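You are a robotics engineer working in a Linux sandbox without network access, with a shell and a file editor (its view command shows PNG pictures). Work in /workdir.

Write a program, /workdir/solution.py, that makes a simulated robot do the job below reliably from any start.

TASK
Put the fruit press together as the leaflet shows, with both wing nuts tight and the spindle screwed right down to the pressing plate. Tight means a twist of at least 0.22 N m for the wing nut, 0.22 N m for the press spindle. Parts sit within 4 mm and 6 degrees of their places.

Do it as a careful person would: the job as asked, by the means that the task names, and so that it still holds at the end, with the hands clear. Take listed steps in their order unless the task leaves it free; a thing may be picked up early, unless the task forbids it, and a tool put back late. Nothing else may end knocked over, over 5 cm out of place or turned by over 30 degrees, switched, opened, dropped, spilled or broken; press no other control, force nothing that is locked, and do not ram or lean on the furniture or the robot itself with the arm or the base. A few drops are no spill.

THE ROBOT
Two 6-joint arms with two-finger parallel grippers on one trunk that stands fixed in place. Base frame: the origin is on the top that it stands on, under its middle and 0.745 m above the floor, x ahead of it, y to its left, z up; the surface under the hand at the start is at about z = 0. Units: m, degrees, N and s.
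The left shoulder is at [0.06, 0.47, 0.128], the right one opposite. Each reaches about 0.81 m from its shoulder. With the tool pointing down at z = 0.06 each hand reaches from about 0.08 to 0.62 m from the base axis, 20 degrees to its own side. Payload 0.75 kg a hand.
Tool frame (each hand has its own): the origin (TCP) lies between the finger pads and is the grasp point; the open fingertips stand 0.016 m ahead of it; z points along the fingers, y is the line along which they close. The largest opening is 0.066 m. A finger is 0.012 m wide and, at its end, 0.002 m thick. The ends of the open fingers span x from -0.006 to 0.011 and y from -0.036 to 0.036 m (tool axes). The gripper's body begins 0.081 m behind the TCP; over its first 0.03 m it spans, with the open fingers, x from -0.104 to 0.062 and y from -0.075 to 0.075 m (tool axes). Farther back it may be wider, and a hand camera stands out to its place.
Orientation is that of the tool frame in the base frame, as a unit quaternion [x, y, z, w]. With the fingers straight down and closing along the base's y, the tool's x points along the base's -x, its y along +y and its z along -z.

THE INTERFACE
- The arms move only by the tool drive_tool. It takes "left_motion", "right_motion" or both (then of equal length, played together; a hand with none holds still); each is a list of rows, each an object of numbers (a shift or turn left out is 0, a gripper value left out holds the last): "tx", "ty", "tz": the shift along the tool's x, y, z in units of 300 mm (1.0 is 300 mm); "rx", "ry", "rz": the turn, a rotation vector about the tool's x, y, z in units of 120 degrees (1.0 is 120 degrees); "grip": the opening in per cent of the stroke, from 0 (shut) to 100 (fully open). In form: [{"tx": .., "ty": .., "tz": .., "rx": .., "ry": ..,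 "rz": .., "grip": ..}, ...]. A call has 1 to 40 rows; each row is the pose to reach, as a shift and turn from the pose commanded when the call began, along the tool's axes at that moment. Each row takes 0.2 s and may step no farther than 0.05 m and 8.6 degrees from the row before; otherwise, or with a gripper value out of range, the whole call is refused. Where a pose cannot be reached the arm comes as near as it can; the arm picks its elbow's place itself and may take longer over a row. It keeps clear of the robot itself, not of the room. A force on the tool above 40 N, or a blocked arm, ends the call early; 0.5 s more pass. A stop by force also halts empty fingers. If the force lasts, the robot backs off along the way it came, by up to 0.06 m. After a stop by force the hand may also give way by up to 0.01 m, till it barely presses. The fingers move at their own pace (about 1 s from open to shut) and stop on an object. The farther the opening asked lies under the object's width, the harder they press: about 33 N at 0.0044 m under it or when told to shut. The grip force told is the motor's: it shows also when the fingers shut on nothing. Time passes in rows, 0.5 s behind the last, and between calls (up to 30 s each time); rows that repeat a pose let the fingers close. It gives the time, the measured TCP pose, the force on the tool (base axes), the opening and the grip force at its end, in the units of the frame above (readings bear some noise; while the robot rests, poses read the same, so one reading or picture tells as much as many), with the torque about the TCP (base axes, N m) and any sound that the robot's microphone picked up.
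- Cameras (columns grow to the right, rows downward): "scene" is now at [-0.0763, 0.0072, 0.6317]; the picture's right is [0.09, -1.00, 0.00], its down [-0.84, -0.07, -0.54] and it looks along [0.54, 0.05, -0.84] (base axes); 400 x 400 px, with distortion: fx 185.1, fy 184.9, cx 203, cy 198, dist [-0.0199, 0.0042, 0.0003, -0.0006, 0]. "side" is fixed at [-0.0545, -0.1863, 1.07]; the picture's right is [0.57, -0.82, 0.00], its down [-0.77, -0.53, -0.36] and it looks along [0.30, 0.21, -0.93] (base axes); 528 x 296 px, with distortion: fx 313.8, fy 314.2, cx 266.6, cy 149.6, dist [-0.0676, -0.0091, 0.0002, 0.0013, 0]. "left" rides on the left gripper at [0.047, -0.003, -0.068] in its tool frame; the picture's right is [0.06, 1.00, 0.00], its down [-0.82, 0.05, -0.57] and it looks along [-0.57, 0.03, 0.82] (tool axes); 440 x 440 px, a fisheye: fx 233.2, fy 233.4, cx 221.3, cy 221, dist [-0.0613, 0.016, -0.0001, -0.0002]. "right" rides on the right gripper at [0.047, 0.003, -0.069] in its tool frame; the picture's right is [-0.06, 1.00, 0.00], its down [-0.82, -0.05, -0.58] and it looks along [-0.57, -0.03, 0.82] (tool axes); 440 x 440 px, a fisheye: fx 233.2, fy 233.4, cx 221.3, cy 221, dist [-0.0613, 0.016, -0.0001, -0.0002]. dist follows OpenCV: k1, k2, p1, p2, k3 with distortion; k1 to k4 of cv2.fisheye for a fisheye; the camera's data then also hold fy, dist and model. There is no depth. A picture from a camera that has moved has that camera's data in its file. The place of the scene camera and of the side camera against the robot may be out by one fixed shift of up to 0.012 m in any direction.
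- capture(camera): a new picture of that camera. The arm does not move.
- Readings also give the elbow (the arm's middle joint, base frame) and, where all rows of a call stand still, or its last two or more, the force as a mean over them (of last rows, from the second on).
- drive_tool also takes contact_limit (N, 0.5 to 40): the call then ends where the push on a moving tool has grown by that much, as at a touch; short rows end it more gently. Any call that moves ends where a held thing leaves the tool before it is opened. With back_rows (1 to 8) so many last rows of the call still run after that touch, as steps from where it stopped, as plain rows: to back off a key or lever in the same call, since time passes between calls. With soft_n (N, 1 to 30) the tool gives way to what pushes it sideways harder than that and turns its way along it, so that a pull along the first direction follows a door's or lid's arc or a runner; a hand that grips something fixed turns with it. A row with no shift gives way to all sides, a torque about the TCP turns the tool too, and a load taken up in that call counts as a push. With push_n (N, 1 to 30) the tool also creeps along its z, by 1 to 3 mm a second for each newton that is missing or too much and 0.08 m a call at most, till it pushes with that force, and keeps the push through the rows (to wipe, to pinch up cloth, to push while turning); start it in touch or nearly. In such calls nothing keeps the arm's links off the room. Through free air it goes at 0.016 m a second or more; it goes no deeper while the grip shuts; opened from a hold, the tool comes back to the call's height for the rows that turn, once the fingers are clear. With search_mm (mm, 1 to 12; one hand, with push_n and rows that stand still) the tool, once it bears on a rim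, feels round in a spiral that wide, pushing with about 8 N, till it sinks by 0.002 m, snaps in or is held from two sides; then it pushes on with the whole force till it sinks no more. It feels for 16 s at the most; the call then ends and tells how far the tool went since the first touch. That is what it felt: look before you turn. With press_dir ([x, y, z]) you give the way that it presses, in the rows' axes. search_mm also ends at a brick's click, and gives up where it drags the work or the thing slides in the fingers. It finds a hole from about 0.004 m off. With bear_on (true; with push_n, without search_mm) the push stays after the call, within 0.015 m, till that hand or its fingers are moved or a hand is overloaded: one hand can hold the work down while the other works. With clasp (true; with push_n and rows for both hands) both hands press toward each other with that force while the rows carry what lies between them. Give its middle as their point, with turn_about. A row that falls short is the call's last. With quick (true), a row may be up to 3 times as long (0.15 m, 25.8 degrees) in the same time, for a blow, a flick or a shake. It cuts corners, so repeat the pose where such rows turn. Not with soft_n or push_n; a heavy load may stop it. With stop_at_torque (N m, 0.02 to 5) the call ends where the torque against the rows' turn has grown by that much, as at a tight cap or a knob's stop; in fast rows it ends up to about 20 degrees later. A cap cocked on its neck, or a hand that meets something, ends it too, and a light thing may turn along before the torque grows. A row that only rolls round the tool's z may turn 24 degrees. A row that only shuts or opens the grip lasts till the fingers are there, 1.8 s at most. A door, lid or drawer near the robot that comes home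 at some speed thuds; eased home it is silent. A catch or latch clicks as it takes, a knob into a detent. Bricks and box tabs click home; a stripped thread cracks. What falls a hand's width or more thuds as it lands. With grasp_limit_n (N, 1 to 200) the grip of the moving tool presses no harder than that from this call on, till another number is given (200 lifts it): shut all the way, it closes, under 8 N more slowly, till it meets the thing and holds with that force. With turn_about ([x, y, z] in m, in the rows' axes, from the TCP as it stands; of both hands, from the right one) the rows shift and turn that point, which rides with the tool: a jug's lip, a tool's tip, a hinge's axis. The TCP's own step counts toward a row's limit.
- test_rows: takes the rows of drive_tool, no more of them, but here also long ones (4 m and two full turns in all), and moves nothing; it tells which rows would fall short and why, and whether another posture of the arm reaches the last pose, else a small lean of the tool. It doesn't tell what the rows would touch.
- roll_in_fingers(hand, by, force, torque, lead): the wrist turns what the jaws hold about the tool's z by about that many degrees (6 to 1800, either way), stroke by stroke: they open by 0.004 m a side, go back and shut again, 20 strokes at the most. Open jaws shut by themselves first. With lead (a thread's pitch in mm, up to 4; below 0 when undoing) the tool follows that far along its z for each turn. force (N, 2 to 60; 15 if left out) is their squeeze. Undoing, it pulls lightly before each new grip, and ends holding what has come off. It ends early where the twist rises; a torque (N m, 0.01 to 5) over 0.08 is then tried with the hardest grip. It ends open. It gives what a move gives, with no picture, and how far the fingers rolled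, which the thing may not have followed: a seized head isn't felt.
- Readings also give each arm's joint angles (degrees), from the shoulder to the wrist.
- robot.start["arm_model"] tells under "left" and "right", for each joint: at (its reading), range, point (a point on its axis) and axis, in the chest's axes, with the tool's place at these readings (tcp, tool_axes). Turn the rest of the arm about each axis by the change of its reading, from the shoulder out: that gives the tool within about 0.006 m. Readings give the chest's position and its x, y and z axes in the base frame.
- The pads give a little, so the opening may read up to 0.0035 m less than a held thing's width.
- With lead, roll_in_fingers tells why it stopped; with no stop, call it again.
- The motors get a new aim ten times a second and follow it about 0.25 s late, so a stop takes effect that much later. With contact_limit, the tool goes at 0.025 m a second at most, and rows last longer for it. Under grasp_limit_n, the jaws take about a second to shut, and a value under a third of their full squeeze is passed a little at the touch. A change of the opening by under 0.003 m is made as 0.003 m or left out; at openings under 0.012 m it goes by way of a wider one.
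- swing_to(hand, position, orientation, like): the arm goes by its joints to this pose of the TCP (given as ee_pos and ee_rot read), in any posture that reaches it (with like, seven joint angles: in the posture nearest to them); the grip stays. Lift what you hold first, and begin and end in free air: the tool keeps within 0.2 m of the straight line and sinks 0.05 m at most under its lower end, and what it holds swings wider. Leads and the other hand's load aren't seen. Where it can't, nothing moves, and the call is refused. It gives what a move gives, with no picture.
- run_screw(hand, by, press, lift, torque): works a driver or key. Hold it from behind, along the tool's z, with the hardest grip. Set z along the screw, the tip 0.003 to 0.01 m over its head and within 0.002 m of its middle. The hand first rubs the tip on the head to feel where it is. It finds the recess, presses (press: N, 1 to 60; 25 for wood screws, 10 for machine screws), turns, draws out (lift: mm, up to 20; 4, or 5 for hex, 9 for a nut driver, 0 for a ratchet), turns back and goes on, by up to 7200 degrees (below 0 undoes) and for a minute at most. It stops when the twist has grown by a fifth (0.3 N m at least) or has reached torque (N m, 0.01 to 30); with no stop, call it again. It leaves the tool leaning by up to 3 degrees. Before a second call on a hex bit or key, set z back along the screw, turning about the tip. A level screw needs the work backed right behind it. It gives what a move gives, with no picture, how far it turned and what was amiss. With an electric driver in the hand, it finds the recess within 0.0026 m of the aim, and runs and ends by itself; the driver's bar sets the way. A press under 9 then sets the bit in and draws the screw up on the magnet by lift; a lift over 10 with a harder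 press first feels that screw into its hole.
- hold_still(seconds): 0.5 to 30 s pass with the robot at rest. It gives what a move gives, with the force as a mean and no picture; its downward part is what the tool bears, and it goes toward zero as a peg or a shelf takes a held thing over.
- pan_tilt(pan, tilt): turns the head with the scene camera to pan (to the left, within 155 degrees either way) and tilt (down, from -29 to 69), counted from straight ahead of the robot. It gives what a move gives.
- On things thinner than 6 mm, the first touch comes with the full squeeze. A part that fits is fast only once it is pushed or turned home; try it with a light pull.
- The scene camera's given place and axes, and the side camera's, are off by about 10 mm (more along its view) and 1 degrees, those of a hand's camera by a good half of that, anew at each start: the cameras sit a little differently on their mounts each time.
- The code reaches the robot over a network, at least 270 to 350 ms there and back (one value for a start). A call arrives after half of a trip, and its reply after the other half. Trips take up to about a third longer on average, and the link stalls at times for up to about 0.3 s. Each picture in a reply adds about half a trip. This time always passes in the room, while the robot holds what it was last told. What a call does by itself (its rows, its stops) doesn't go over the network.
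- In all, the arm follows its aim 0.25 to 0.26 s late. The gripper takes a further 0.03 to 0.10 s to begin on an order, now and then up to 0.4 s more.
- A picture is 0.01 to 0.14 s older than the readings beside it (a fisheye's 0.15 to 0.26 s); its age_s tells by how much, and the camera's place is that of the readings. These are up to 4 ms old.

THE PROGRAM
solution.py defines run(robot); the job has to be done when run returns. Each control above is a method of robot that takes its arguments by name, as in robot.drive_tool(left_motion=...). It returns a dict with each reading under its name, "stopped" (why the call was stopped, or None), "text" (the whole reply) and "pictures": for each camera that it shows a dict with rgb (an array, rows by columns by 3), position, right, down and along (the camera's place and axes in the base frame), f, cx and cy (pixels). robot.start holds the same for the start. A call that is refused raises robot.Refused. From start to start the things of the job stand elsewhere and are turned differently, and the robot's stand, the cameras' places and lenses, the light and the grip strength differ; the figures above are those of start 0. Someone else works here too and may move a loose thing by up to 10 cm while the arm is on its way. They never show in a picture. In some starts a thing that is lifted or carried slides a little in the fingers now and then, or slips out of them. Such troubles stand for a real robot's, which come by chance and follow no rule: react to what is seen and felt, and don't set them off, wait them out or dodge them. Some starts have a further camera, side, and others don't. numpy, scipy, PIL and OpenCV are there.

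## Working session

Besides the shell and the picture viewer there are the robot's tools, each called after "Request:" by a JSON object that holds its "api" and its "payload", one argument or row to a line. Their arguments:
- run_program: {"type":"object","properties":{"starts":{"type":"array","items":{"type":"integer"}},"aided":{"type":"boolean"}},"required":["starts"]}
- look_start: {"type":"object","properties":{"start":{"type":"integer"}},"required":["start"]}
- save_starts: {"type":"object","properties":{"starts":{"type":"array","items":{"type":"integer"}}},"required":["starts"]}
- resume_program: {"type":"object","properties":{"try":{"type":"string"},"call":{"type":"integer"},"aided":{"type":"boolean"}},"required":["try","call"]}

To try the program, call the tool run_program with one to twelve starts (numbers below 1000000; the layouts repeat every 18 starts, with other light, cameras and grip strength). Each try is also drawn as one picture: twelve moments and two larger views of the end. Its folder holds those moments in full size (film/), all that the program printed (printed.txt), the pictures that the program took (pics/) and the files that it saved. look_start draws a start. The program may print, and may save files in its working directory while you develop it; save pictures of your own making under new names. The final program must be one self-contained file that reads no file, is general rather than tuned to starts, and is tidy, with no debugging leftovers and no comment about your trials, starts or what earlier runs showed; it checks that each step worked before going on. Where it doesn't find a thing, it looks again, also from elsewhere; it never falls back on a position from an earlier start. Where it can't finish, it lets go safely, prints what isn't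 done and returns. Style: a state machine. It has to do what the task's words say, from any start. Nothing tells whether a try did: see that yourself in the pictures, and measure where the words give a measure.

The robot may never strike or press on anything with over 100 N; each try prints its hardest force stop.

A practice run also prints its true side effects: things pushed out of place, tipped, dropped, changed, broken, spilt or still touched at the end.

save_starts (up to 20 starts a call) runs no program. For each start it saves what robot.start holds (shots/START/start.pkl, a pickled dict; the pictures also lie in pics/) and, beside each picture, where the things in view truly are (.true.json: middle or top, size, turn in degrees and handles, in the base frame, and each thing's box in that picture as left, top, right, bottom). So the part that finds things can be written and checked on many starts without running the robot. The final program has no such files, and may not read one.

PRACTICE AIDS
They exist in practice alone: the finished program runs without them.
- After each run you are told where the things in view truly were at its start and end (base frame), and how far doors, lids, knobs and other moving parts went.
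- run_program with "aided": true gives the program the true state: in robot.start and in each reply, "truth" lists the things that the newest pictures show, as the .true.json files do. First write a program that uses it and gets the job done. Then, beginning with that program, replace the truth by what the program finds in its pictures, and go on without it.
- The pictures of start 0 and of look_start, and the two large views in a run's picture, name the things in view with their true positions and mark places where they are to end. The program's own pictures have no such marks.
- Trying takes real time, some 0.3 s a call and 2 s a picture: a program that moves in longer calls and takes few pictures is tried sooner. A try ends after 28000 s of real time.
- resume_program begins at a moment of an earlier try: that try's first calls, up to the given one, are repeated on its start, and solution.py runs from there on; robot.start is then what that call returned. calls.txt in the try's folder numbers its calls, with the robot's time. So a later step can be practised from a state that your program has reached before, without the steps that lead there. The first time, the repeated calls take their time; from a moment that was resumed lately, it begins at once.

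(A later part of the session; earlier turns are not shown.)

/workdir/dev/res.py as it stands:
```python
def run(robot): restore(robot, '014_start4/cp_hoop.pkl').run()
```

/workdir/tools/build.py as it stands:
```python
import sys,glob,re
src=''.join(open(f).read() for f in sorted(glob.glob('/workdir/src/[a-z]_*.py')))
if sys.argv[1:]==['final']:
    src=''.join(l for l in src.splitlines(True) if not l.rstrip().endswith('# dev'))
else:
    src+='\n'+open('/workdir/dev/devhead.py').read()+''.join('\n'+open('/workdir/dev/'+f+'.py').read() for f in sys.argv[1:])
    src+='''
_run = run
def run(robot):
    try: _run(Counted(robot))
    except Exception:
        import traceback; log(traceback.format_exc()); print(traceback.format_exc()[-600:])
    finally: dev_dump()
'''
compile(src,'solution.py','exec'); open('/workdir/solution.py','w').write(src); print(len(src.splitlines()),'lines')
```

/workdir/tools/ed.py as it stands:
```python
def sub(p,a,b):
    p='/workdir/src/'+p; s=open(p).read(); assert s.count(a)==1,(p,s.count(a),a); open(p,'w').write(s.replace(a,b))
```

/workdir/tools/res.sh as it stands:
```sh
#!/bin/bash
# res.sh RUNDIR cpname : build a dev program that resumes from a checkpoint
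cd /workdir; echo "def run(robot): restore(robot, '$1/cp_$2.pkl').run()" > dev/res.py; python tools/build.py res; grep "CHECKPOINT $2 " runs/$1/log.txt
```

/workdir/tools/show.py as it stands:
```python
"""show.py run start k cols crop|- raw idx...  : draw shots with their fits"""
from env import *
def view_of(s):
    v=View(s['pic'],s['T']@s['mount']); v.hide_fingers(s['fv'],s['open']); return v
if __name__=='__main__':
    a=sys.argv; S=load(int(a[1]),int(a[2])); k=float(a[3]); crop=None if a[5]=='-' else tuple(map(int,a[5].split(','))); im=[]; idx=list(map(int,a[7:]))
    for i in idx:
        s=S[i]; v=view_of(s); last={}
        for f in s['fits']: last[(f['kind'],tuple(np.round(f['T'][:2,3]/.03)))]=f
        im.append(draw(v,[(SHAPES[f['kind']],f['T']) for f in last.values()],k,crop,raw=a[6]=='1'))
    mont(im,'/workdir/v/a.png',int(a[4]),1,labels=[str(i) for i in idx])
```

```bash
cd /workdir; grep -vE "^   settle|^  fit|  search|  match" runs/015_start4/log.txt | cut -c1-170 | head -150
```

```text
CHECKPOINT hoop call 483 clock 774.9
PICK hoop [460.02 177.19   6.72] cost 10.311 detours False left hold 0.0 lean 10 [ 29.37  42.25  65.42   9.42  67.69 -63.86]
  gripped 15.7 23.0 [-0.7   0.14  2.11]
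PUT hoop cost 9.51 goal [315.92 -52.02 110.48] [58.65 39.42 49.31 -2.42 82.67 14.35]
TEXT 493 stopped in row 6 (left hand): the held thing left the tool; the commanded pose is now the measured one
STOP stopped in row 6 (left hand): the held thing left the tool; the commanded pose is now the measured one [516.56 160.32 208.53] 0.0 -0.02
  anchored [517.08 159.91 208.71] -0.01 None
SETBACK hoop place the left arm was stopped
LOCATED hoop [537.36 158.51   6.75] yaw 0 moved 18.7
PICK hoop [537.36 158.51   6.75] cost 11.163 detours False left hold 0.0 lean 10 [ 33.14  35.7   77.43 -10.05  62.74  67.43]
  gripped 15.7 22.9 [-1.07 -0.01 -0.44]
PUT hoop cost 9.92 goal [315.92 -52.02 110.48] [58.57 38.73 50.15 -2.17 82.2  13.9 ]
  way 1 0
  lower aim 5.0 0 [0.64 1.92 1.41] [1.4, -1.5, 1.7]
  lower aim -3.0 0 [-0.14  1.48 -0.25] [0.3, 1.6, 5.2]
  lowered [-0.63  1.72  0.59] tilt 1.3
PLACED hoop [ 0.17  1.59 -0.35] tilt 0.4 clock 834.0
CHECKPOINT pressing_plate call 520 clock 834.0
PICK plate [505.38 353.77  56.05] cost 0.0 detours False left hold 0.0 lean 25 [  4.05  20.63  87.13  26.39  72.41 -94.06]
  gripped 25.5 23.6 [-0.75 -0.72 -0.19]
PUT plate cost 0.0 goal [316.45 -51.97  26.  ] [64.68 29.12 68.5  -2.65 56.84  6.09]
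  way 1 0
  lower aim 93.0 0 [-0.21  0.5  91.45] [4.7, -11.3, 1.4]
  lower aim -3.0 0 [ 0.88 -2.04  1.64] [0.6, -1.4, 1.9]
  lowered [ 0.03 -0.78  1.72] tilt 0.3
PLACED pressing plate [-1.31  1.43  0.55] tilt 0.8 clock 869.3
CHECKPOINT beam call 543 clock 869.3
PICK beam [ 362.41 -431.84    5.87] cost 2.207 detours False right hold 0.8 lean 36 [ -14.47   12.6   126.02   39.39   61.28 -134.53]
  gripped 29.9 23.4 [ 0.88 -0.13  1.7 ]
PUT beam cost 0.0 goal [316.12 -51.53 150.  ] [ 49.21   9.09  97.33  31.37  48.99 -56.95]
  way 1 0
  lower aim 17.0 0 [ 0.83  2.71 24.6 ] [0.6, -2.2, 9.2]
  lower aim 17.0 0.002 [-0.7   0.98 24.59] [-3.2, -4.5, 2.9]
  lower aim 17.0 0.004 [-0.14 -1.22 23.8 ] [-4.6, -9.4, 4.7]
  way 1 0
  lower aim 17.0 0 [-0.17 -0.24 24.46] [-1.0, -5.6, 11.1]
  lower aim 17.0 0.002 [ 0.86 -1.13 17.2 ] [-2.2, -4.4, -1.3]
  lower aim -3.0 0 [ 1.24 -0.81  1.6 ] [-0.9, -4.8, 7.2]
  lowered [ 1.29 -0.74  1.45] tilt 0.3
PLACED beam [ 1.06 -0.04  0.75] tilt 0.7 clock 921.5
CHECKPOINT first_wing_nut call 570 clock 921.5
PICK nut [ 463.3  -164.31    8.95] cost 3.657 detours False right hold 3.1 lean 78 [35.37 49.6  52.51  3.31 89.47 16.05]
  gripped 40.6 22.8 [-0.37 -1.4  -3.75]
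PUT nut cost 0.261 goal [316.78  53.66 169.1 ] [  42.91   47.18   53.56   79.     90.67 -100.6 ]
  way 1 1
  lower aim -3.0 0 [0.05 0.55 4.71] [1.5, 0.5, 5.7]
  lower aim -3.0 0.002 [-0.95 -0.57  3.06] [6.1, 3.1, -0.2]
  way 1 0
  lower aim -3.0 0 [-0.98  0.54  4.65] [2.3, 1.8, 7.5]
  lower aim -3.0 0.002 [-0.84  0.06  4.69] [2.1, 1.5, 0.8]
  way 1 0
  lower aim -3.0 0 [-0.34  0.94  4.2 ] [3.8, 3.2, 7.5]
  lower aim -3.0 0.002 [-0.3  -0.45  2.  ] [4.6, 0.5, -0.5]
  lowered [ 0.89 -1.81  2.26] tilt 3.0
PLACED first wing nut [-0.8  -1.52  0.88] tilt 1.1 clock 976.2
CHECKPOINT first_wing_nut_wind call 601 clock 976.2
STROKE nut left 9.4 sweep 180 cost 0.0 open 40.0 [58.29 27.46 57.19 -0.15 95.37 12.88]
  turned 179.3 twist 0.1 dz -0.7 [0.2, -1.3, -0.7]
STROKE nut left 8.7 sweep 180 cost 0.0 open 40.0 [58.2  27.77 56.88  0.05 95.48 14.  ]
  turned 179.8 twist 0.11 dz -0.7 [2.6, -6.3, -2.5]
STROKE nut left 7.0 sweep 180 cost 0.0 open 40.0 [58.16 27.9  56.79  0.06 95.59 13.93]
  turned 179.6 twist 0.12 dz -1.0 [3.2, -6.4, -2.4]
STROKE nut left 6.6 sweep 180 cost 0.0 open 39.7 [58.26 27.48 57.61 -0.01 95.01 14.58]
  turned 180.0 twist 0.08 dz -0.7 [-1.3, -0.5, -10.5]
STROKE nut left 5.9 sweep 180 cost 0.0 open 39.7 [58.28 27.26 58.1  -0.05 94.69 14.8 ]
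  turned 179.8 twist 0.1 dz -0.9 [3.6, -9.2, 2.5]
STROKE nut left 5.7 sweep 180 cost 0.0 open 40.0 [58.25 27.53 57.75 -0.   94.75 14.4 ]
  turned 179.6 twist 0.13 dz -0.9 [3.7, -8.7, 1.2]
STROKE nut left 4.6 sweep 180 cost 0.0 open 39.1 [58.17 27.32 58.72  0.14 94.   14.6 ]
  turned 179.4 twist 0.12 dz -0.5 [2.9, -5.1, -4.3]
STROKE nut left 4.8 sweep 180 cost 0.0 open 39.7 [58.23 27.59 58.   -0.01 94.76 15.22]
  turned 179.3 twist 0.07 dz -0.4 [5.0, -8.8, 0.3]
STROKE nut left 4.0 sweep 180 cost 0.0 open 40.6 [58.16 27.26 58.09  0.04 94.   15.3 ]
  turned 179.9 twist 0.08 dz -1.3 [-0.5, 3.8, 5.3]
STROKE nut left 3.3 sweep 180 cost 0.0 open 38.6 [58.13 27.41 59.28  0.24 93.46 15.01]
  turned 180.0 twist 0.09 dz -0.6 [2.4, -4.5, -4.0]
STROKE nut left 1.4 sweep 180 cost 0.0 open 39.4 [58.22 27.11 59.34  0.16 93.3  14.9 ]
  turned 179.8 twist 0.1 dz -1.4 [-0.6, 2.7, 4.7]
STROKE nut left 1.3 sweep 180 cost 0.0 open 39.4 [58.11 27.23 59.21  0.4  93.47 15.61]
  turned 179.9 twist 0.11 dz -0.7 [1.0, -0.9, -3.6]
STROKE nut left 1.2 sweep 180 cost 0.0 open 39.4 [58.3  26.88 60.09  0.06 92.98 16.12]
STOP stopped in row 9 (left hand): the torque grew by the amount asked; the commanded pose is now the measured one [316.83  53.98 184.12] 0.039 -0.25
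  anchored [316.85  53.94 184.15] 0.01 None
  turned 23.7 twist 0.01 dz -0.7 [-0.1, -0.1, -0.1]
  tighten 2.0 twist 0.35 free 0.1 turned 1.6 open 39.1 [-0.5, 0.0, -0.1]
  tighten 4.0 twist 0.32 free 0.1 turned 3.5 open 39.1 [1.2, 0.7, 0.7]
  tighten 6.0 twist 0.31 free 0.1 turned 5.3 open 38.9 [5.3, -6.3, 5.3]
  tighten 8.0 twist 0.41 free 0.1 turned 7.4 open 38.9 [-3.2, 4.7, 0.1]
  tighten 10.0 twist 0.29 free 0.1 turned 9.5 open 38.9 [5.4, -8.9, 0.0]
  tighten 12.0 twist 0.25 free 0.1 turned 11.5 open 38.9 [1.4, -0.8, -7.4]
  tighten 14.0 twist 0.2 free 0.1 turned 13.5 open 38.6 [6.4, -9.0, 0.1]
  tighten 16.0 twist 0.13 free 0.1 turned 15.7 open 38.3 [-2.9, 6.4, -0.6]
STROKE nut left 0.5 sweep 180 cost 0.0 open 39.7 [ 58.23  26.97  59.6    0.17  93.41 167.9 ]
STOP stopped in row 3 (left hand): the torque grew by the amount asked; the commanded pose is now the measured one [316.79  54.11 186.27] 0.04 -0.33
  anchored [316.76  54.13 186.25] -0.01 None
  turned 1.6 twist -0.01 dz -0.4 [0.7, -1.9, 0.4]
  tighten 2.0 twist 0.41 free 0.1 turned 1.3 open 39.7 [-0.2, -0.8, 0.3]
  tighten 4.0 twist 0.39 free 0.1 turned 3.0 open 39.7 [-0.6, 1.0, 1.2]
  tighten 6.0 twist 0.29 free 0.1 turned 5.2 open 39.7 [-1.9, 1.4, 0.3]
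  tighten 8.0 twist 0.29 free 0.1 turned 7.5 open 39.4 [5.6, -10.6, 1.7]
  tighten 10.0 twist 0.29 free 0.1 turned 9.4 open 39.4 [-2.7, 3.9, -0.2]
  tighten 12.0 twist 0.29 free 0.1 turned 11.3 open 39.1 [-4.5, 5.2, -1.0]
  tighten 14.0 twist 0.28 free 0.1 turned 13.4 open 38.9 [-3.5, 6.7, -0.4]
  tighten 16.0 twist -0.12 free 0.1 turned 16.1 open 38.6 [-5.2, 7.0, 0.8]
STROKE nut left 0.5 sweep 180 cost 0.0 open 39.1 [ 58.29  26.7   60.43  -0.13  93.04 165.89]
STOP stopped in row 3 (left hand): the torque grew by the amount asked; the commanded pose is now the measured one [316.38  55.94 184.16] 0.039 -0.3
  anchored [316.4   56.05 184.15] -0.04 None
  turned 1.3 twist -0.04 dz -0.4 [3.5, -5.4, 3.6]
  tighten 2.0 twist 0.34 free 0.1 turned 1.4 open 38.9 [3.0, -5.7, 1.5]
  tighten 4.0 twist 0.36 free 0.1 turned 3.2 open 38.9 [-3.5, 5.5, -2.7]
  tighten 6.0 twist 0.29 free 0.1 turned 5.6 open 38.9 [-1.9, 2.0, -3.3]
  tighten 8.0 twist 0.25 free 0.1 turned 7.7 open 38.9 [4.8, -7.3, 1.2]
  tighten 10.0 twist 0.23 free 0.1 turned 9.6 open 38.6 [-1.5, 3.4, -0.4]
  tighten 12.0 twist 0.2 free 0.1 turned 11.4 open 38.6 [-4.0, 7.1, 0.1]
  tighten 14.0 twist 0.16 free 0.1 turned 13.8 open 38.3 [-0.8, 3.0, -0.6]
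  tighten 16.0 twist 0.12 free 0.1 turned 15.7 open 38.0 [1.7, -2.5, 0.0]
STROKE nut left 0.8 sweep 180 cost 0.0 open 40.3 [ 58.4   26.98  59.29  -0.25  93.8  164.93]
STOP stopped in row 2 (left hand): the torque grew by the amount asked; the commanded pose is now the measured one [316.59  54.63 187.74] 0.04 -0.3
  anchored [316.57  54.63 187.72] 0.0 None
  turned 0.9 twist 0.0 dz -0.4 [3.2, -5.6, 2.2]
  tighten 2.0 twist 0.42 free 0.1 turned 1.0 open 40.0 [2.3, -5.1, 1.4]
  tighten 4.0 twist 0.4 free 0.1 turned 3.2 open 40.0 [-3.8, 4.6, -9.9]
  tighten 6.0 twist 0.25 free 0.1 turned 5.3 open 40.0 [-6.1, 9.3, 0.8]
  tighten 8.0 twist 0.26 free 0.1 turned 7.5 open 39.7 [6.0, -8.9, 0.7]
  tighten 10.0 twist 0.21 free 0.1 turned 9.4 open 39.7 [-1.2, 1.1, -6.2]
  tighten 12.0 twist 0.22 free 0.1 turned 11.3 open 39.7 [-4.8, 8.6, -6.5]
  tighten 14.0 twist 0.08 free 0.1 turned 13.9 open 39.4 [-0.4, 1.1, -5.9]
  tighten 16.0 twist 0.18 free 0.1 turned 15.8 open 39.1 [1.1, 1.4, -3.1]
  tighten 18.0 twist 0.11 free 0.1 turned 17.9 open 38.3 [1.3, -2.8, -1.6]
STROKE nut left 0.6 sweep 180 cost 0.0 open 40.0 [ 58.37  26.91  59.65  -0.22  93.62 164.4 ]
STOP stopped in row 2 (left hand): the torque grew by the amount asked; the commanded pose is now the measured one [316.38  55.54 186.34] 0.04 -0.31
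  anchored [316.41  55.52 186.35] -0.03 None
  turned 1.0 twist -0.03 dz -0.5 [1.3, -0.5, -1.2]
  tighten 2.0 twist 0.47 free 0.1 turned 0.9 open 39.7 [0.3, -2.3, -0.6]
TIGHT first wing nut [316.09  54.31 162.44]
CHECKPOINT second_wing_nut call 780 clock 1360.1
PICK nut [ 470.3  -255.22    8.98] cost 3.841 detours False right hold 3.6 lean 90 [  28.75   28.53   90.      0.68   62.22 -120.73]
  gripped 40.6 23.2 [ 0.83  0.87 -0.16]
PUT nut cost 0.702 goal [ 318.33 -155.    170.35] [ 80.18  25.73 102.19 -80.03 105.59 132.29]
  way 1 0
  lower aim -3.0 0 [0.04 0.96 2.68] [-0.2, 1.2, 7.1]
  lower aim -3.0 0.002 [0.16 1.63 2.4 ] [0.7, -3.6, 4.1]
  way 1 0
  lower aim -3.0 0 [0.18 1.   2.98] [1.6, -0.3, 7.1]
  lower aim -3.0 0.002 [-0.45 -1.73 -0.54] [-1.0, -6.6, 3.6]
  lowered [-0.65 -1.92 -0.24] tilt 0.7
PLACED second wing nut [-0.77 -2.29 -0.74] tilt 0.6 clock 1414.0
CHECKPOINT second_wing_nut_wind call 809 clock 1414.0
STROKE nut left 7.1 sweep 180 cost 0.0 open 38.9 [  50.68    8.74   85.75    0.     85.15 -100.38]
  turned 180.7 twist 0.1 dz -1.2 [2.2, 2.2, 6.3]
```

View /workdir/runs/015_start4/film.png

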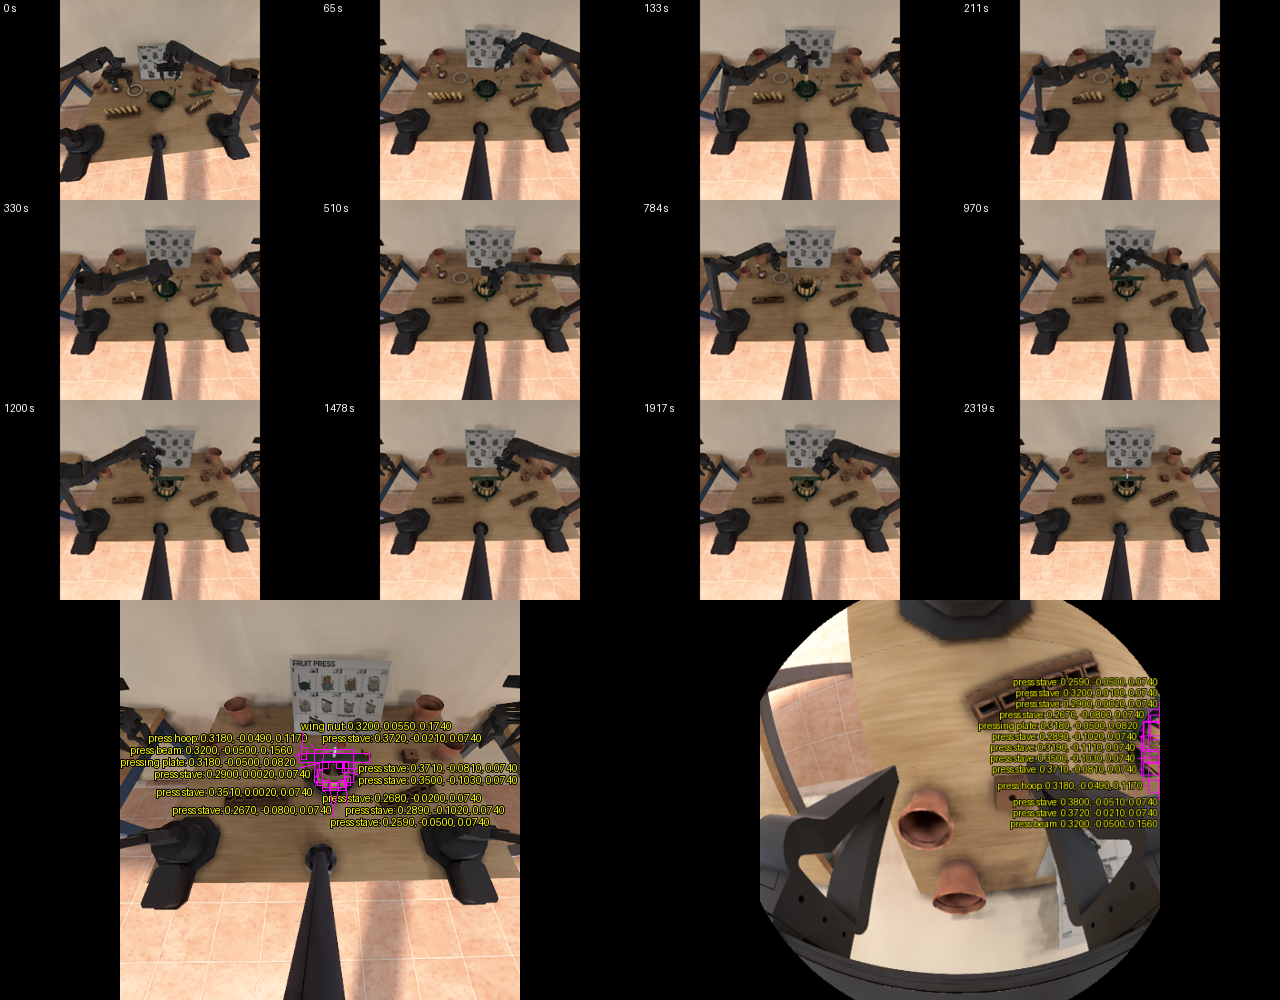

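```bash
cd /workdir
awk '/CHECKPOINT second_wing_nut_wind/,0' runs/015_start4/log.txt | grep -vE "^   settle|^  fit|  search|  match" | cut -c1-150 | awk '/tighten/{printf "%s/%s ", $4,$8; next} {print}' | cut -c1-260
```

```text
CHECKPOINT second_wing_nut_wind call 809 clock 1414.0
STROKE nut left 7.1 sweep 180 cost 0.0 open 38.9 [  50.68    8.74   85.75    0.     85.15 -100.38]
  turned 180.7 twist 0.1 dz -1.2 [2.2, 2.2, 6.3]
STROKE nut left 6.3 sweep 180 cost 0.0 open 38.9 [ 50.66   9.16  85.42  -0.08  85.64 -99.75]
  turned 180.2 twist 0.07 dz -0.6 [3.3, 3.7, -1.1]
STROKE nut left 5.7 sweep 180 cost 0.0 open 38.9 [ 50.5    8.72  86.04   0.01  84.86 -98.75]
  turned 179.7 twist 0.08 dz -1.2 [1.5, 0.6, 3.2]
STROKE nut left 5.0 sweep 180 cost 0.0 open 38.6 [  50.64    8.94   86.01    0.15   84.95 -100.29]
  turned 180.5 twist 0.06 dz -1.3 [2.2, 2.4, 5.2]
STROKE nut left 4.4 sweep 180 cost 0.0 open 38.6 [ 50.69   9.31  85.73  -0.11  85.33 -99.35]
  turned 180.1 twist 0.1 dz -0.7 [3.0, 4.6, -2.5]
STROKE nut left 4.0 sweep 180 cost 0.0 open 38.9 [ 50.63   9.09  85.94  -0.12  85.06 -99.54]
  turned 180.2 twist 0.08 dz -1.0 [5.9, 6.6, 0.0]
STROKE nut left 3.2 sweep 180 cost 0.0 open 38.9 [  50.57    9.05   86.      0.07   85.04 -100.86]
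  turned 179.9 twist 0.09 dz -0.9 [4.8, 3.4, -2.5]
STROKE nut left 2.8 sweep 180 cost 0.0 open 38.6 [  50.62    8.92   86.54    0.05   84.42 -100.37]
  turned 179.8 twist 0.09 dz -0.8 [0.6, 2.9, 4.3]
STROKE nut left 2.2 sweep 180 cost 0.0 open 39.4 [  50.66    8.98   86.17   -0.14   84.86 -100.28]
  turned 179.4 twist 0.08 dz -1.0 [2.4, 4.9, -3.5]
STROKE nut left 1.4 sweep 180 cost 0.0 open 38.9 [  50.71    8.91   86.57   -0.02   84.42 -101.77]
  turned 180.4 twist 0.1 dz -1.2 [1.6, 3.1, 5.3]
STROKE nut left 0.5 sweep 180 cost 0.0 open 38.6 [  50.59    8.96   86.95    0.08   83.96 -101.46]
  turned 179.9 twist 0.13 dz -1.0 [1.8, 0.5, 5.5]
STROKE nut left 0.4 sweep 180 cost 0.0 open 39.4 [  50.7     9.08   86.38   -0.2    84.67 -102.47]
  turned 180.0 twist 0.17 dz -0.5 [0.5, 1.4, -2.9]
STROKE nut left -0.4 sweep 180 cost 0.0 open 38.9 [  50.56    8.77   87.12    0.24   83.73 -101.44]
STOP stopped in row 3 (right hand): the torque grew by the amount asked; the commanded pose is now the measured one [ 316.26 -157.12  184.78] 0.039 -0
  anchored [ 316.22 -157.1   184.76] -0.05 None
  turned 6.2 twist -0.05 dz -0.2 [0.4, 2.0, 0.1]
0.3/1.3 0.34/3.2 0.38/5.0 0.36/7.0 0.38/9.0 0.29/11.0 0.29/13.2 0.22/15.3 0.18/17.6 0.14/19.5 0.02/22.2 STROKE nut left -0.1 sweep 180 cost 0.0 open 38.9 [ 50.71   8.97  86.92  -0.21  84.   -89.97]
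STOP stopped in row 3 (right hand): the torque grew by the amount asked; the commanded pose is now the measured one [ 316.27 -157.08  184.48] 0.039 -0
  anchored [ 316.26 -157.07  184.39] -0.05 None
  turned 1.5 twist -0.05 dz -0.1 [0.4, 2.0, -0.5]
0.39/1.3 0.31/3.6 0.33/5.4 0.25/7.7 0.07/10.1 0.21/11.6 0.15/14.0 0.09/15.9 STROKE nut left -0.3 sweep 180 cost 0.0 open 39.1 [ 50.56   8.88  86.82  -0.02  84.15 -89.87]
STOP stopped in row 2 (right hand): the torque grew by the amount asked; the commanded pose is now the measured one [ 316.45 -157.34  184.98] 0.039 -0
  anchored [ 316.41 -157.29  184.96] 0.11 None
  turned 1.0 twist 0.11 dz -0.7 [-0.1, 0.0, 0.2]
0.34/1.4 0.38/3.6 0.3/5.7 0.2/7.6 0.22/9.9 0.23/11.8 0.02/14.1 0.11/16.1 STROKE nut left -0.5 sweep 180 cost 0.0 open 39.7 [ 50.7    8.81  86.65   0.07  84.26 -88.67]
STOP stopped in row 3 (right hand): the torque grew by the amount asked; the commanded pose is now the measured one [ 315.74 -156.96  186.22] 0.039 -0
  anchored [ 315.77 -156.97  186.17] 0.11 None
  turned 1.5 twist 0.11 dz -0.9 [3.1, 3.5, 1.5]
0.39/1.0 0.4/3.1 0.31/5.2 0.32/7.4 0.32/9.6 0.26/11.2 0.18/13.5 0.05/16.0 STROKE nut left -1.0 sweep 180 cost 0.0 open 38.6 [ 50.54   9.21  86.74   0.14  84.33 -87.84]
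STOP stopped in row 3 (right hand): the torque grew by the amount asked; the commanded pose is now the measured one [ 316.5  -157.63  182.9 ] 0.039 -0
  anchored [ 316.54 -157.57  182.89] 0.04 None
  turned 1.1 twist 0.04 dz -0.9 [2.7, 1.7, 1.5]
0.37/1.3 0.29/3.4 0.27/5.7 0.31/7.3 0.25/9.3 0.19/11.3 0.17/13.6 0.14/15.6 -0.03/17.9 STROKE nut left -0.8 sweep 180 cost 0.0 open 38.3 [ 50.64   9.02  87.26   0.11  83.66 -87.95]
STOP stopped in row 3 (right hand): the torque grew by the amount asked; the commanded pose is now the measured one [ 314.66 -156.26  182.45] 0.038 -0
  anchored [ 314.58 -156.26  182.36] -0.01 None
  turned 3.5 twist -0.01 dz -0.1 [0.7, 0.2, -0.2]
0.38/1.2 0.32/3.4 0.27/5.6 0.24/7.3 0.19/9.6 0.17/11.9 0.13/13.7 0.11/15.8 STROKE nut left -0.7 sweep 180 cost 0.0 open 38.9 [ 50.64   8.99  86.9   -0.25  84.23 -87.16]
STOP stopped in row 2 (right hand): the torque grew by the amount asked; the commanded pose is now the measured one [ 316.6  -158.19  184.02] 0.039 -0
  anchored [ 316.6  -158.19  184.02] -0.01 None
  turned 1.1 twist -0.01 dz -0.5 [0.3, 0.5, 0.0]
0.36/1.2 0.34/3.2 0.28/5.6 0.29/7.2 0.16/9.6 0.22/11.2 0.18/13.5 0.08/15.7 STROKE nut left -0.5 sweep 180 cost 0.0 open 38.9 [ 50.46   8.5   87.49   0.06  83.45 -87.86]
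STOP stopped in row 3 (right hand): the torque grew by the amount asked; the commanded pose is now the measured one [ 316.74 -158.4   184.1 ] 0.039 -0
  anchored [ 316.74 -158.4   184.1 ] -0.02 None
  turned 1.6 twist -0.02 dz -0.8 [-1.1, -1.6, 0.1]
0.36/1.3 0.34/3.2 0.32/5.5 0.23/7.4 0.28/9.7 0.21/11.8 0.14/13.7 0.05/16.0 STROKE nut left -0.4 sweep 180 cost 0.0 open 38.9 [ 50.7    8.7   87.39   0.08  83.65 -86.17]
STOP stopped in row 2 (right hand): the torque grew by the amount asked; the commanded pose is now the measured one [ 315.22 -157.44  183.59] 0.039 -0
  anchored [ 315.21 -157.44  183.59] -0.05 None
  turned 1.0 twist -0.05 dz -0.4 [-1.8, 0.1, 0.8]
0.39/1.4 0.41/3.4 0.31/5.5 0.28/7.9 0.25/9.8 0.2/11.6 0.01/14.3 0.15/15.7 0.1/17.8 STROKE nut left -0.3 sweep 180 cost 0.0 open 39.1 [ 50.51   8.78  86.98   0.18  84.18 -85.98]
STOP stopped in row 3 (right hand): the torque grew by the amount asked; the commanded pose is now the measured one [ 315.63 -157.98  185.12] 0.039 -0
  anchored [ 315.65 -158.01  185.11] -0.06 None
  turned 1.1 twist -0.06 dz -0.5 [-0.5, -1.8, -1.0]
0.35/1.2 0.38/3.3 0.29/5.3 0.24/7.4 0.23/9.9 0.05/11.7 0.15/13.8 0.15/15.7 -0.01/17.9 STROKE nut left -0.4 sweep 180 cost 0.0 open 39.1 [ 50.82   8.75  86.99  -0.12  84.17 -85.16]
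STOP stopped in row 3 (right hand): the torque grew by the amount asked; the commanded pose is now the measured one [ 315.14 -157.39  184.61] 0.039 -0
  anchored [ 315.15 -157.4   184.61] 0.0 None
  turned 1.2 twist 0.0 dz -1.1 [-2.0, -2.0, -0.7]
0.35/1.1 0.39/3.2 0.28/5.4 0.27/7.6 0.23/9.7 0.2/11.7 0.07/13.8 0.1/15.7 STROKE nut left -0.3 sweep 180 cost 0.0 open 39.1 [ 50.76   8.99  86.66  -0.05  84.56 -85.57]
STOP stopped in row 3 (right hand): the torque grew by the amount asked; the commanded pose is now the measured one [ 315.41 -157.42  185.11] 0.039 -0
  anchored [ 315.43 -157.4   185.09] -0.03 None
  turned 1.2 twist -0.03 dz -0.7 [-1.7, -2.6, -0.9]
0.33/1.5 0.37/3.4 0.3/5.4 0.3/7.7 0.18/9.7 0.18/11.7 0.06/13.8 0.2/15.5 0.11/17.8 STROKE nut left -0.3 sweep 180 cost 0.0 open 38.9 [ 50.64   8.48  87.55   0.2   83.42 -85.05]
STOP stopped in row 2 (right hand): the torque grew by the amount asked; the commanded pose is now the measured one [ 315.27 -157.4   184.3 ] 0.039 -0
  anchored [ 315.16 -157.4   184.28] -0.04 None
  turned 0.8 twist -0.04 dz -0.5 [-2.0, -2.7, 0.5]
0.36/1.2 0.36/3.1 0.32/5.3 0.27/7.3 0.23/9.4 0.21/11.5 -0.04/13.8 0.16/15.7 0.14/17.5 0.1/19.5 STROKE nut left -0.2 sweep 180 cost 0.0 open 39.7 [ 50.67   8.72  86.63   0.    84.52 -84.15]
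STOP stopped in row 3 (right hand): the torque grew by the amount asked; the commanded pose is now the measured one [ 315.51 -157.7   186.99] 0.04 -0.
  anchored [ 315.52 -157.69  187.  ] -0.04 None
  turned 1.1 twist -0.04 dz -0.8 [-0.4, 0.0, 0.5]
0.45/1.0 TIGHT second wing nut [ 315.37 -158.18  161.91]
CHECKPOINT spindle call 1131 clock 1968.6
PICK spindle [ 504.68 -471.22    8.84] cost 2.071 detours False right hold 2.1 lean 70 [ 0.89 39.47 72.39 -1.91 84.63 -5.53]
  gripped 10.7 23.2 [0.48 0.29 0.12]
PUT spindle cost 0.0 goal [317.65 -50.   158.75] [ 81.45  25.18  78.55 -63.36  88.98 106.62]
  way 1 0
  lower aim -3.0 0 [ 1.02 -0.29  5.48] [-0.7, -0.1, 7.6]
  lower aim -3.0 0.002 [ 3.67 -1.77  5.01] [-0.3, -7.8, 3.9]
  way 1 0
  lower aim -3.0 0 [1.29 0.4  5.73] [-0.7, -0.3, 6.7]
  lower aim -3.0 0.002 [ 2.25 -1.15  5.65] [-0.1, -4.9, 3.8]
  way 1 0
  lower aim -3.0 0 [ 2.34  0.54 10.35] [-1.7, -0.6, 12.6]
  lower aim -3.0 0.002 [ 4.25 -0.06  9.67] [-0.5, -7.1, 9.7]
  way 1 0
  lower aim -3.0 0 [1.34 0.16 7.09] [-0.9, 0.1, 8.3]
  lower aim -3.0 0.002 [ 2.44 -0.02  6.66] [-0.2, -7.6, 4.6]
  way 1 0
  lower aim -3.0 0 [1.64 1.13 8.14] [-0.1, 0.0, 10.5]
  lower aim -3.0 0.002 [2.39 0.4  7.82] [-0.5, -7.3, 5.5]
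  way 1 0
  lower aim -3.0 0 [0.7  0.65 7.46] [-2.4, -1.7, 8.7]
  lower aim -3.0 0.002 [ 1.68 -0.2   7.13] [-0.2, -6.0, 7.2]
  way 1 0
  lower aim -3.0 0 [1.47 0.2  7.39] [-1.3, -1.4, 8.9]
  lower aim -3.0 0.002 [2.26 0.13 7.27] [0.6, -5.2, 6.4]
  way 1 0
  lower aim -3.0 0 [0.19 1.59 7.58] [-0.2, 1.6, 9.9]
  lower aim -3.0 0.002 [0.82 0.62 7.57] [0.7, -2.4, 7.5]
SETBACK spindle place the spindle does not go in
PUT spindle cost 0.707 goal [318.47 -52.99 158.75] [  32.65   31.82   82.17   80.47   97.4  -115.62]
  way 1 0
SETBACK spindle place the beam is not where it was
PUT spindle cost 0.758 goal [318.47 -52.99 158.75] [  33.08   31.48   82.11   80.68   97.13 -114.06]
  way 1 0
  lower aim -3.0 0 [-0.57  0.17 -2.61] [0.5, -0.1, 0.6]
  lowered [-8.85  9.63  4.42] tilt 4.6
  way 1 0
  lower aim -3.0 0 [-0.07  0.71  5.41] [0.0, -1.0, 6.7]
  lower aim -3.0 0.002 [-1.42  0.51  5.3 ] [6.7, 2.0, 2.3]
  way 1 0
  lower aim -3.0 0 [-0.67 -0.36 -1.99] [-0.8, 0.1, 2.4]
  lowered [-7.77  6.38  2.72] tilt 3.8
  way 1 0
  lower aim -3.0 0 [ 0.84  0.94 -1.57] [1.1, 1.3, 0.9]
  lowered [-6.14  8.07  2.68] tilt 4.2
  way 1 0
  lower aim -3.0 0 [0.21 0.79 6.43] [-0.2, 0.4, 7.3]
  lower aim -3.0 0.002 [-1.53  0.67  6.68] [2.8, -0.3, 2.0]
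  way 1 0
  lower aim -3.0 0 [-1.23  1.46  6.56] [2.5, -0.3, 8.7]
  lower aim -3.0 0.002 [-1.28  1.54  6.45] [6.7, 1.9, 3.4]
  way 1 0
  lower aim -3.0 0 [1.42 1.61 6.5 ] [2.5, 1.2, 8.3]
  lower aim -3.0 0.002 [0.66 1.86 6.62] [6.2, 1.6, 4.2]
  way 1 0
  lower aim -3.0 0 [0.4  0.68 6.34] [0.5, -0.3, 8.2]
  lower aim -3.0 0.002 [-0.92  0.72  6.45] [2.6, -0.5, 2.3]
SETBACK spindle place the spindle does not go in
PUT spindle cost 0.0 goal [317.02 -51.71 158.75] [  33.64   31.5    77.97   74.55   97.21 -111.02]
  way 1 0
  lower aim -3.0 0 [-0.57  1.82  6.51] [2.7, -0.5, 9.2]
  lower aim -3.0 0.002 [-0.9   2.48  6.28] [4.1, 1.7, 4.2]
  way 1 0
  lower aim -3.0 0 [-0.45  1.79  6.67] [2.1, 0.4, 8.7]
  lower aim -3.0 0.002 [-1.61  1.89  6.56] [6.3, 2.6, 2.6]
  way 1 0
  lower aim -3.0 0 [0.3  1.05 5.59] [-0.9, -1.7, 7.0]
  lower aim -3.0 0.002 [-0.79  0.5   5.62] [3.8, 0.8, 2.8]
  way 1 0
  lower aim -3.0 0 [ 0.55  0.9  -1.87] [1.1, 1.0, 0.0]
  lowered [-6.73  6.86  3.15] tilt 3.5
  way 1 0
  lower aim -3.0 0 [0.05 2.72 7.48] [-1.7, -3.3, 7.4]
  lower aim -3.0 0.002 [-0.49  1.89  7.16] [5.8, 1.6, 3.3]
  way 1 0
  lower aim -3.0 0 [0.34 1.27 7.45] [-1.4, -2.8, 8.0]
  lower aim -3.0 0.002 [0.11 1.49 7.3 ] [4.3, 1.6, 3.9]
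  way 1 0
  lower aim -3.0 0 [0.35 1.42 7.68] [0.6, -1.8, 7.8]
  lower aim -3.0 0.002 [0.13 1.4  7.5 ] [3.6, 0.4, 4.2]
  way 1 0
  lower aim -3.0 0 [-0.56 -0.09  7.91] [1.3, -1.9, 8.0]
  lower aim -3.0 0.002 [-0.4   0.85  7.91] [3.3, 0.0, 2.1]
SETBACK spindle place the spindle does not go in
PUT spindle cost 0.261 goal [317.13 -51.84 158.75] [  33.13   33.17   79.39   78.62   98.85 -114.38]
  way 1 0
  lower aim -3.0 0 [-0.43  1.28 -1.11] [0.0, -0.5, 1.9]
  lowered [-7.59  8.15  4.82] tilt 3.7
  way 1 0
  lower aim -3.0 0 [-0.56  0.63  9.1 ] [-2.4, -2.3, 9.4]
  lower aim -3.0 0.002 [-0.17  1.26  9.01] [5.2, 0.3, 4.1]
  way 1 0
  lower aim -3.0 0 [-1.95  0.54 -2.97] [0.8, 0.5, 1.3]
  lowered [-9.09  7.79  2.03] tilt 3.7
PLACED spindle [ 0.39 -0.03 -4.75] tilt 1.9 clock 2286.6
SETBACK spindle place the spindle sits askew
PICK spindle [318.14 -53.25 196.97] cost 2.873 detours False left hold 2.1 lean 70 [ 78.21  19.41  91.26 -79.65  45.12  96.98]
SETBACK spindle pick the spindle is not where it was
PICK spindle [318.14 -53.25 196.97] cost 3.232 detours False right hold 1.1 lean 53 [  39.23   35.13   56.76   52.51  105.   -104.73]
SETBACK spindle pick the spindle is not where it was
PICK spindle [318.14 -53.25 196.97] cost 1.128 detours False right hold 0.6 lean 60 [  37.86   37.2    59.56   58.08  105.31 -107.87]
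SETBACK spindle pick the spindle is not where it was
FINISH ['spindle'] setbacks 12 clock 2319.3
```

```bash
cd /workdir; awk '/CHECKPOINT spindle/,0' runs/015_start4/log.txt | cut -c1-130 | head -48;  awk '/CHECKPOINT spindle/,0' runs/015_start4/log.txt | tail -26 | cut -c1-130
```

```text
CHECKPOINT spindle call 1131 clock 1968.6
PICK spindle [ 504.68 -471.22    8.84] cost 2.071 detours False right hold 2.1 lean 70 [ 0.89 39.47 72.39 -1.91 84.63 -5.53]
  fit 79 spindle 0.58 n81 [-0.24  0.09 -0.28] [-0.78  0.05  0.11]
   settle [-1.58 -0.2   0.32]
   settle [-0.44 -0.28  0.16]
  gripped 10.7 23.2 [0.48 0.29 0.12]
  fit 80 spindle 0.47 n36 [0.07 0.97 0.23] [-0.6  -0.35  2.37]
  fit 80 spindle 0.52 n37 [-3.63  0.15  4.54] [ 0.18 -5.82 -1.4 ]
PUT spindle cost 0.0 goal [317.65 -50.   158.75] [ 81.45  25.18  78.55 -63.36  88.98 106.62]
  fit 81 spindle 0.56 n36 [ 0.81  0.16 -0.8 ] [-0.35  0.88  1.27]
  fit 81 spindle 0.57 n36 [ 4.63  0.14 -3.42] [-0.22 -1.13  0.63]
  way 1 0
  fit 81 beam 0.57 n39 [ 0.11 -2.58 -0.04] [ 0.03  0.   -0.78]
   settle [ 0.06  0.68 -0.14]
  lower aim -3.0 0 [ 1.02 -0.29  5.48] [-0.7, -0.1, 7.6]
  lower aim -3.0 0.002 [ 3.67 -1.77  5.01] [-0.3, -7.8, 3.9]
  fit 82 spindle 0.49 n38 [ 0.42  0.17 -0.24] [ 0.05  0.95 -0.75]
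  fit 82 spindle 0.53 n39 [-0.94  0.27 -0.38] [-0.09  5.05 -0.43]
  way 1 0
  fit 82 beam 0.57 n38 [ 0.46 -1.96 -0.03] [ 0.01  0.   -0.44]
   settle [ 0.35  0.03 -0.85]
  lower aim -3.0 0 [1.29 0.4  5.73] [-0.7, -0.3, 6.7]
  lower aim -3.0 0.002 [ 2.25 -1.15  5.65] [-0.1, -4.9, 3.8]
  fit 83 spindle 0.52 n39 [-1.59  0.15  1.49] [ 0.14  0.44 -1.5 ]
  fit 83 spindle 0.58 n37 [-2.4  -0.13  2.22] [ 0.09  1.69 -0.61]
  way 1 0
  fit 83 beam 0.59 n39 [-0.15 -1.14  0.08] [-0.06  0.02 -0.36]
   settle [-1.11  0.08 -2.45]
   settle [-0.97  0.14 -2.48]
   settle [-1.09  0.25 -2.61]
  lower aim -3.0 0 [ 2.34  0.54 10.35] [-1.7, -0.6, 12.6]
  lower aim -3.0 0.002 [ 4.25 -0.06  9.67] [-0.5, -7.1, 9.7]
  fit 84 spindle 0.57 n38 [ 1.87 -0.13  1.15] [ 0.28  3.08 -0.54]
  fit 84 spindle 0.57 n38 [ 1.32 -0.25  1.16] [ 0.24  4.66 -0.33]
  way 1 0
  fit 84 beam 0.49 n42 [0.53 0.32 0.3 ] [-0.06  0.01 -0.78]
   settle [ 0.6  -0.63  0.97]
   settle [ 0.28 -0.31  0.89]
  lower aim -3.0 0 [1.34 0.16 7.09] [-0.9, 0.1, 8.3]
  lower aim -3.0 0.002 [ 2.44 -0.02  6.66] [-0.2, -7.6, 4.6]
  fit 85 spindle 0.51 n35 [-0.33 -0.03  0.65] [-0.02  0.32  0.16]
  fit 85 spindle 0.59 n37 [-1.7  -0.01  0.03] [-0.11  4.12  0.6 ]
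  way 1 0
  fit 85 beam 0.57 n41 [ 0.26 -0.91  0.13] [-0.07  0.03 -0.26]
   settle [ 0.53  0.59 -0.39]
   settle [-0.37  0.07 -0.13]
  lower aim -3.0 0 [1.64 1.13 8.14] [-0.1, 0.0, 10.5]
  lower aim -3.0 0.002 [2.39 0.4  7.82] [-0.5, -7.3, 5.5]
  lower aim -3.0 0 [-0.56  0.63  9.1 ] [-2.4, -2.3, 9.4]
  lower aim -3.0 0.002 [-0.17  1.26  9.01] [5.2, 0.3, 4.1]
  fit 113 spindle 0.52 n38 [0.04 0.27 0.22] [-0.17 -1.17 -0.16]
  fit 113 spindle 0.59 n39 [ 5.47  0.37 -6.62] [-0.26  1.87 -0.02]
  way 1 0
  fit 113 beam 0.47 n40 [-0.3   0.19  0.  ] [ 0.01 -0.01  0.02]
   settle [ 1.48 -0.14 -2.2 ]
   settle [-0.12  0.22 -0.75]
  lower aim -3.0 0 [-1.95  0.54 -2.97] [0.8, 0.5, 1.3]
  fit 114 spindle 0.47 n37 [-0.23  0.08  0.17] [-0.    0.1   0.26]
  fit 114 spindle 0.55 n39 [-5.49 -0.18  6.53] [ 0.06 -3.72 -0.13]
  lowered [-9.09  7.79  2.03] tilt 3.7
  fit 115 spindle 0.42 n82 [-1.95  0.09 -8.21] [-0.83 -0.5   3.32]
  fit 116 spindle 0.57 n72 [ 1.04 -1.33 -4.78] [ 1.83  0.65 13.59]
PLACED spindle [ 0.39 -0.03 -4.75] tilt 1.9 clock 2286.6
SETBACK spindle place the spindle sits askew
PICK spindle [318.14 -53.25 196.97] cost 2.873 detours False left hold 2.1 lean 70 [ 78.21  19.41  91.26 -79.65  45.12  96.98]
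  fit 117 spindle 0.18 n82 [ 2.63  0.22 -1.43] [1.49 3.48 1.45]
SETBACK spindle pick the spindle is not where it was
PICK spindle [318.14 -53.25 196.97] cost 3.232 detours False right hold 1.1 lean 53 [  39.23   35.13   56.76   52.51  105.   -104.
  fit 118 spindle 0.33 n90 [ 0.4  -0.78 -2.2 ] [3.32 4.82 2.07]
SETBACK spindle pick the spindle is not where it was
PICK spindle [318.14 -53.25 196.97] cost 1.128 detours False right hold 0.6 lean 60 [  37.86   37.2    59.56   58.08  105.31 -107.
  fit 119 spindle 0.19 n80 [-0.08 -0.61  0.26] [-0.64 -0.52 -0.05]
SETBACK spindle pick the spindle is not where it was
FINISH ['spindle'] setbacks 12 clock 2319.3
```

```bash
cd /workdir; python tools/show.py 15 4 2 4 110,20,350,260 0 79 80 81 82 84 114 115 116
```

```text
(no output)
```

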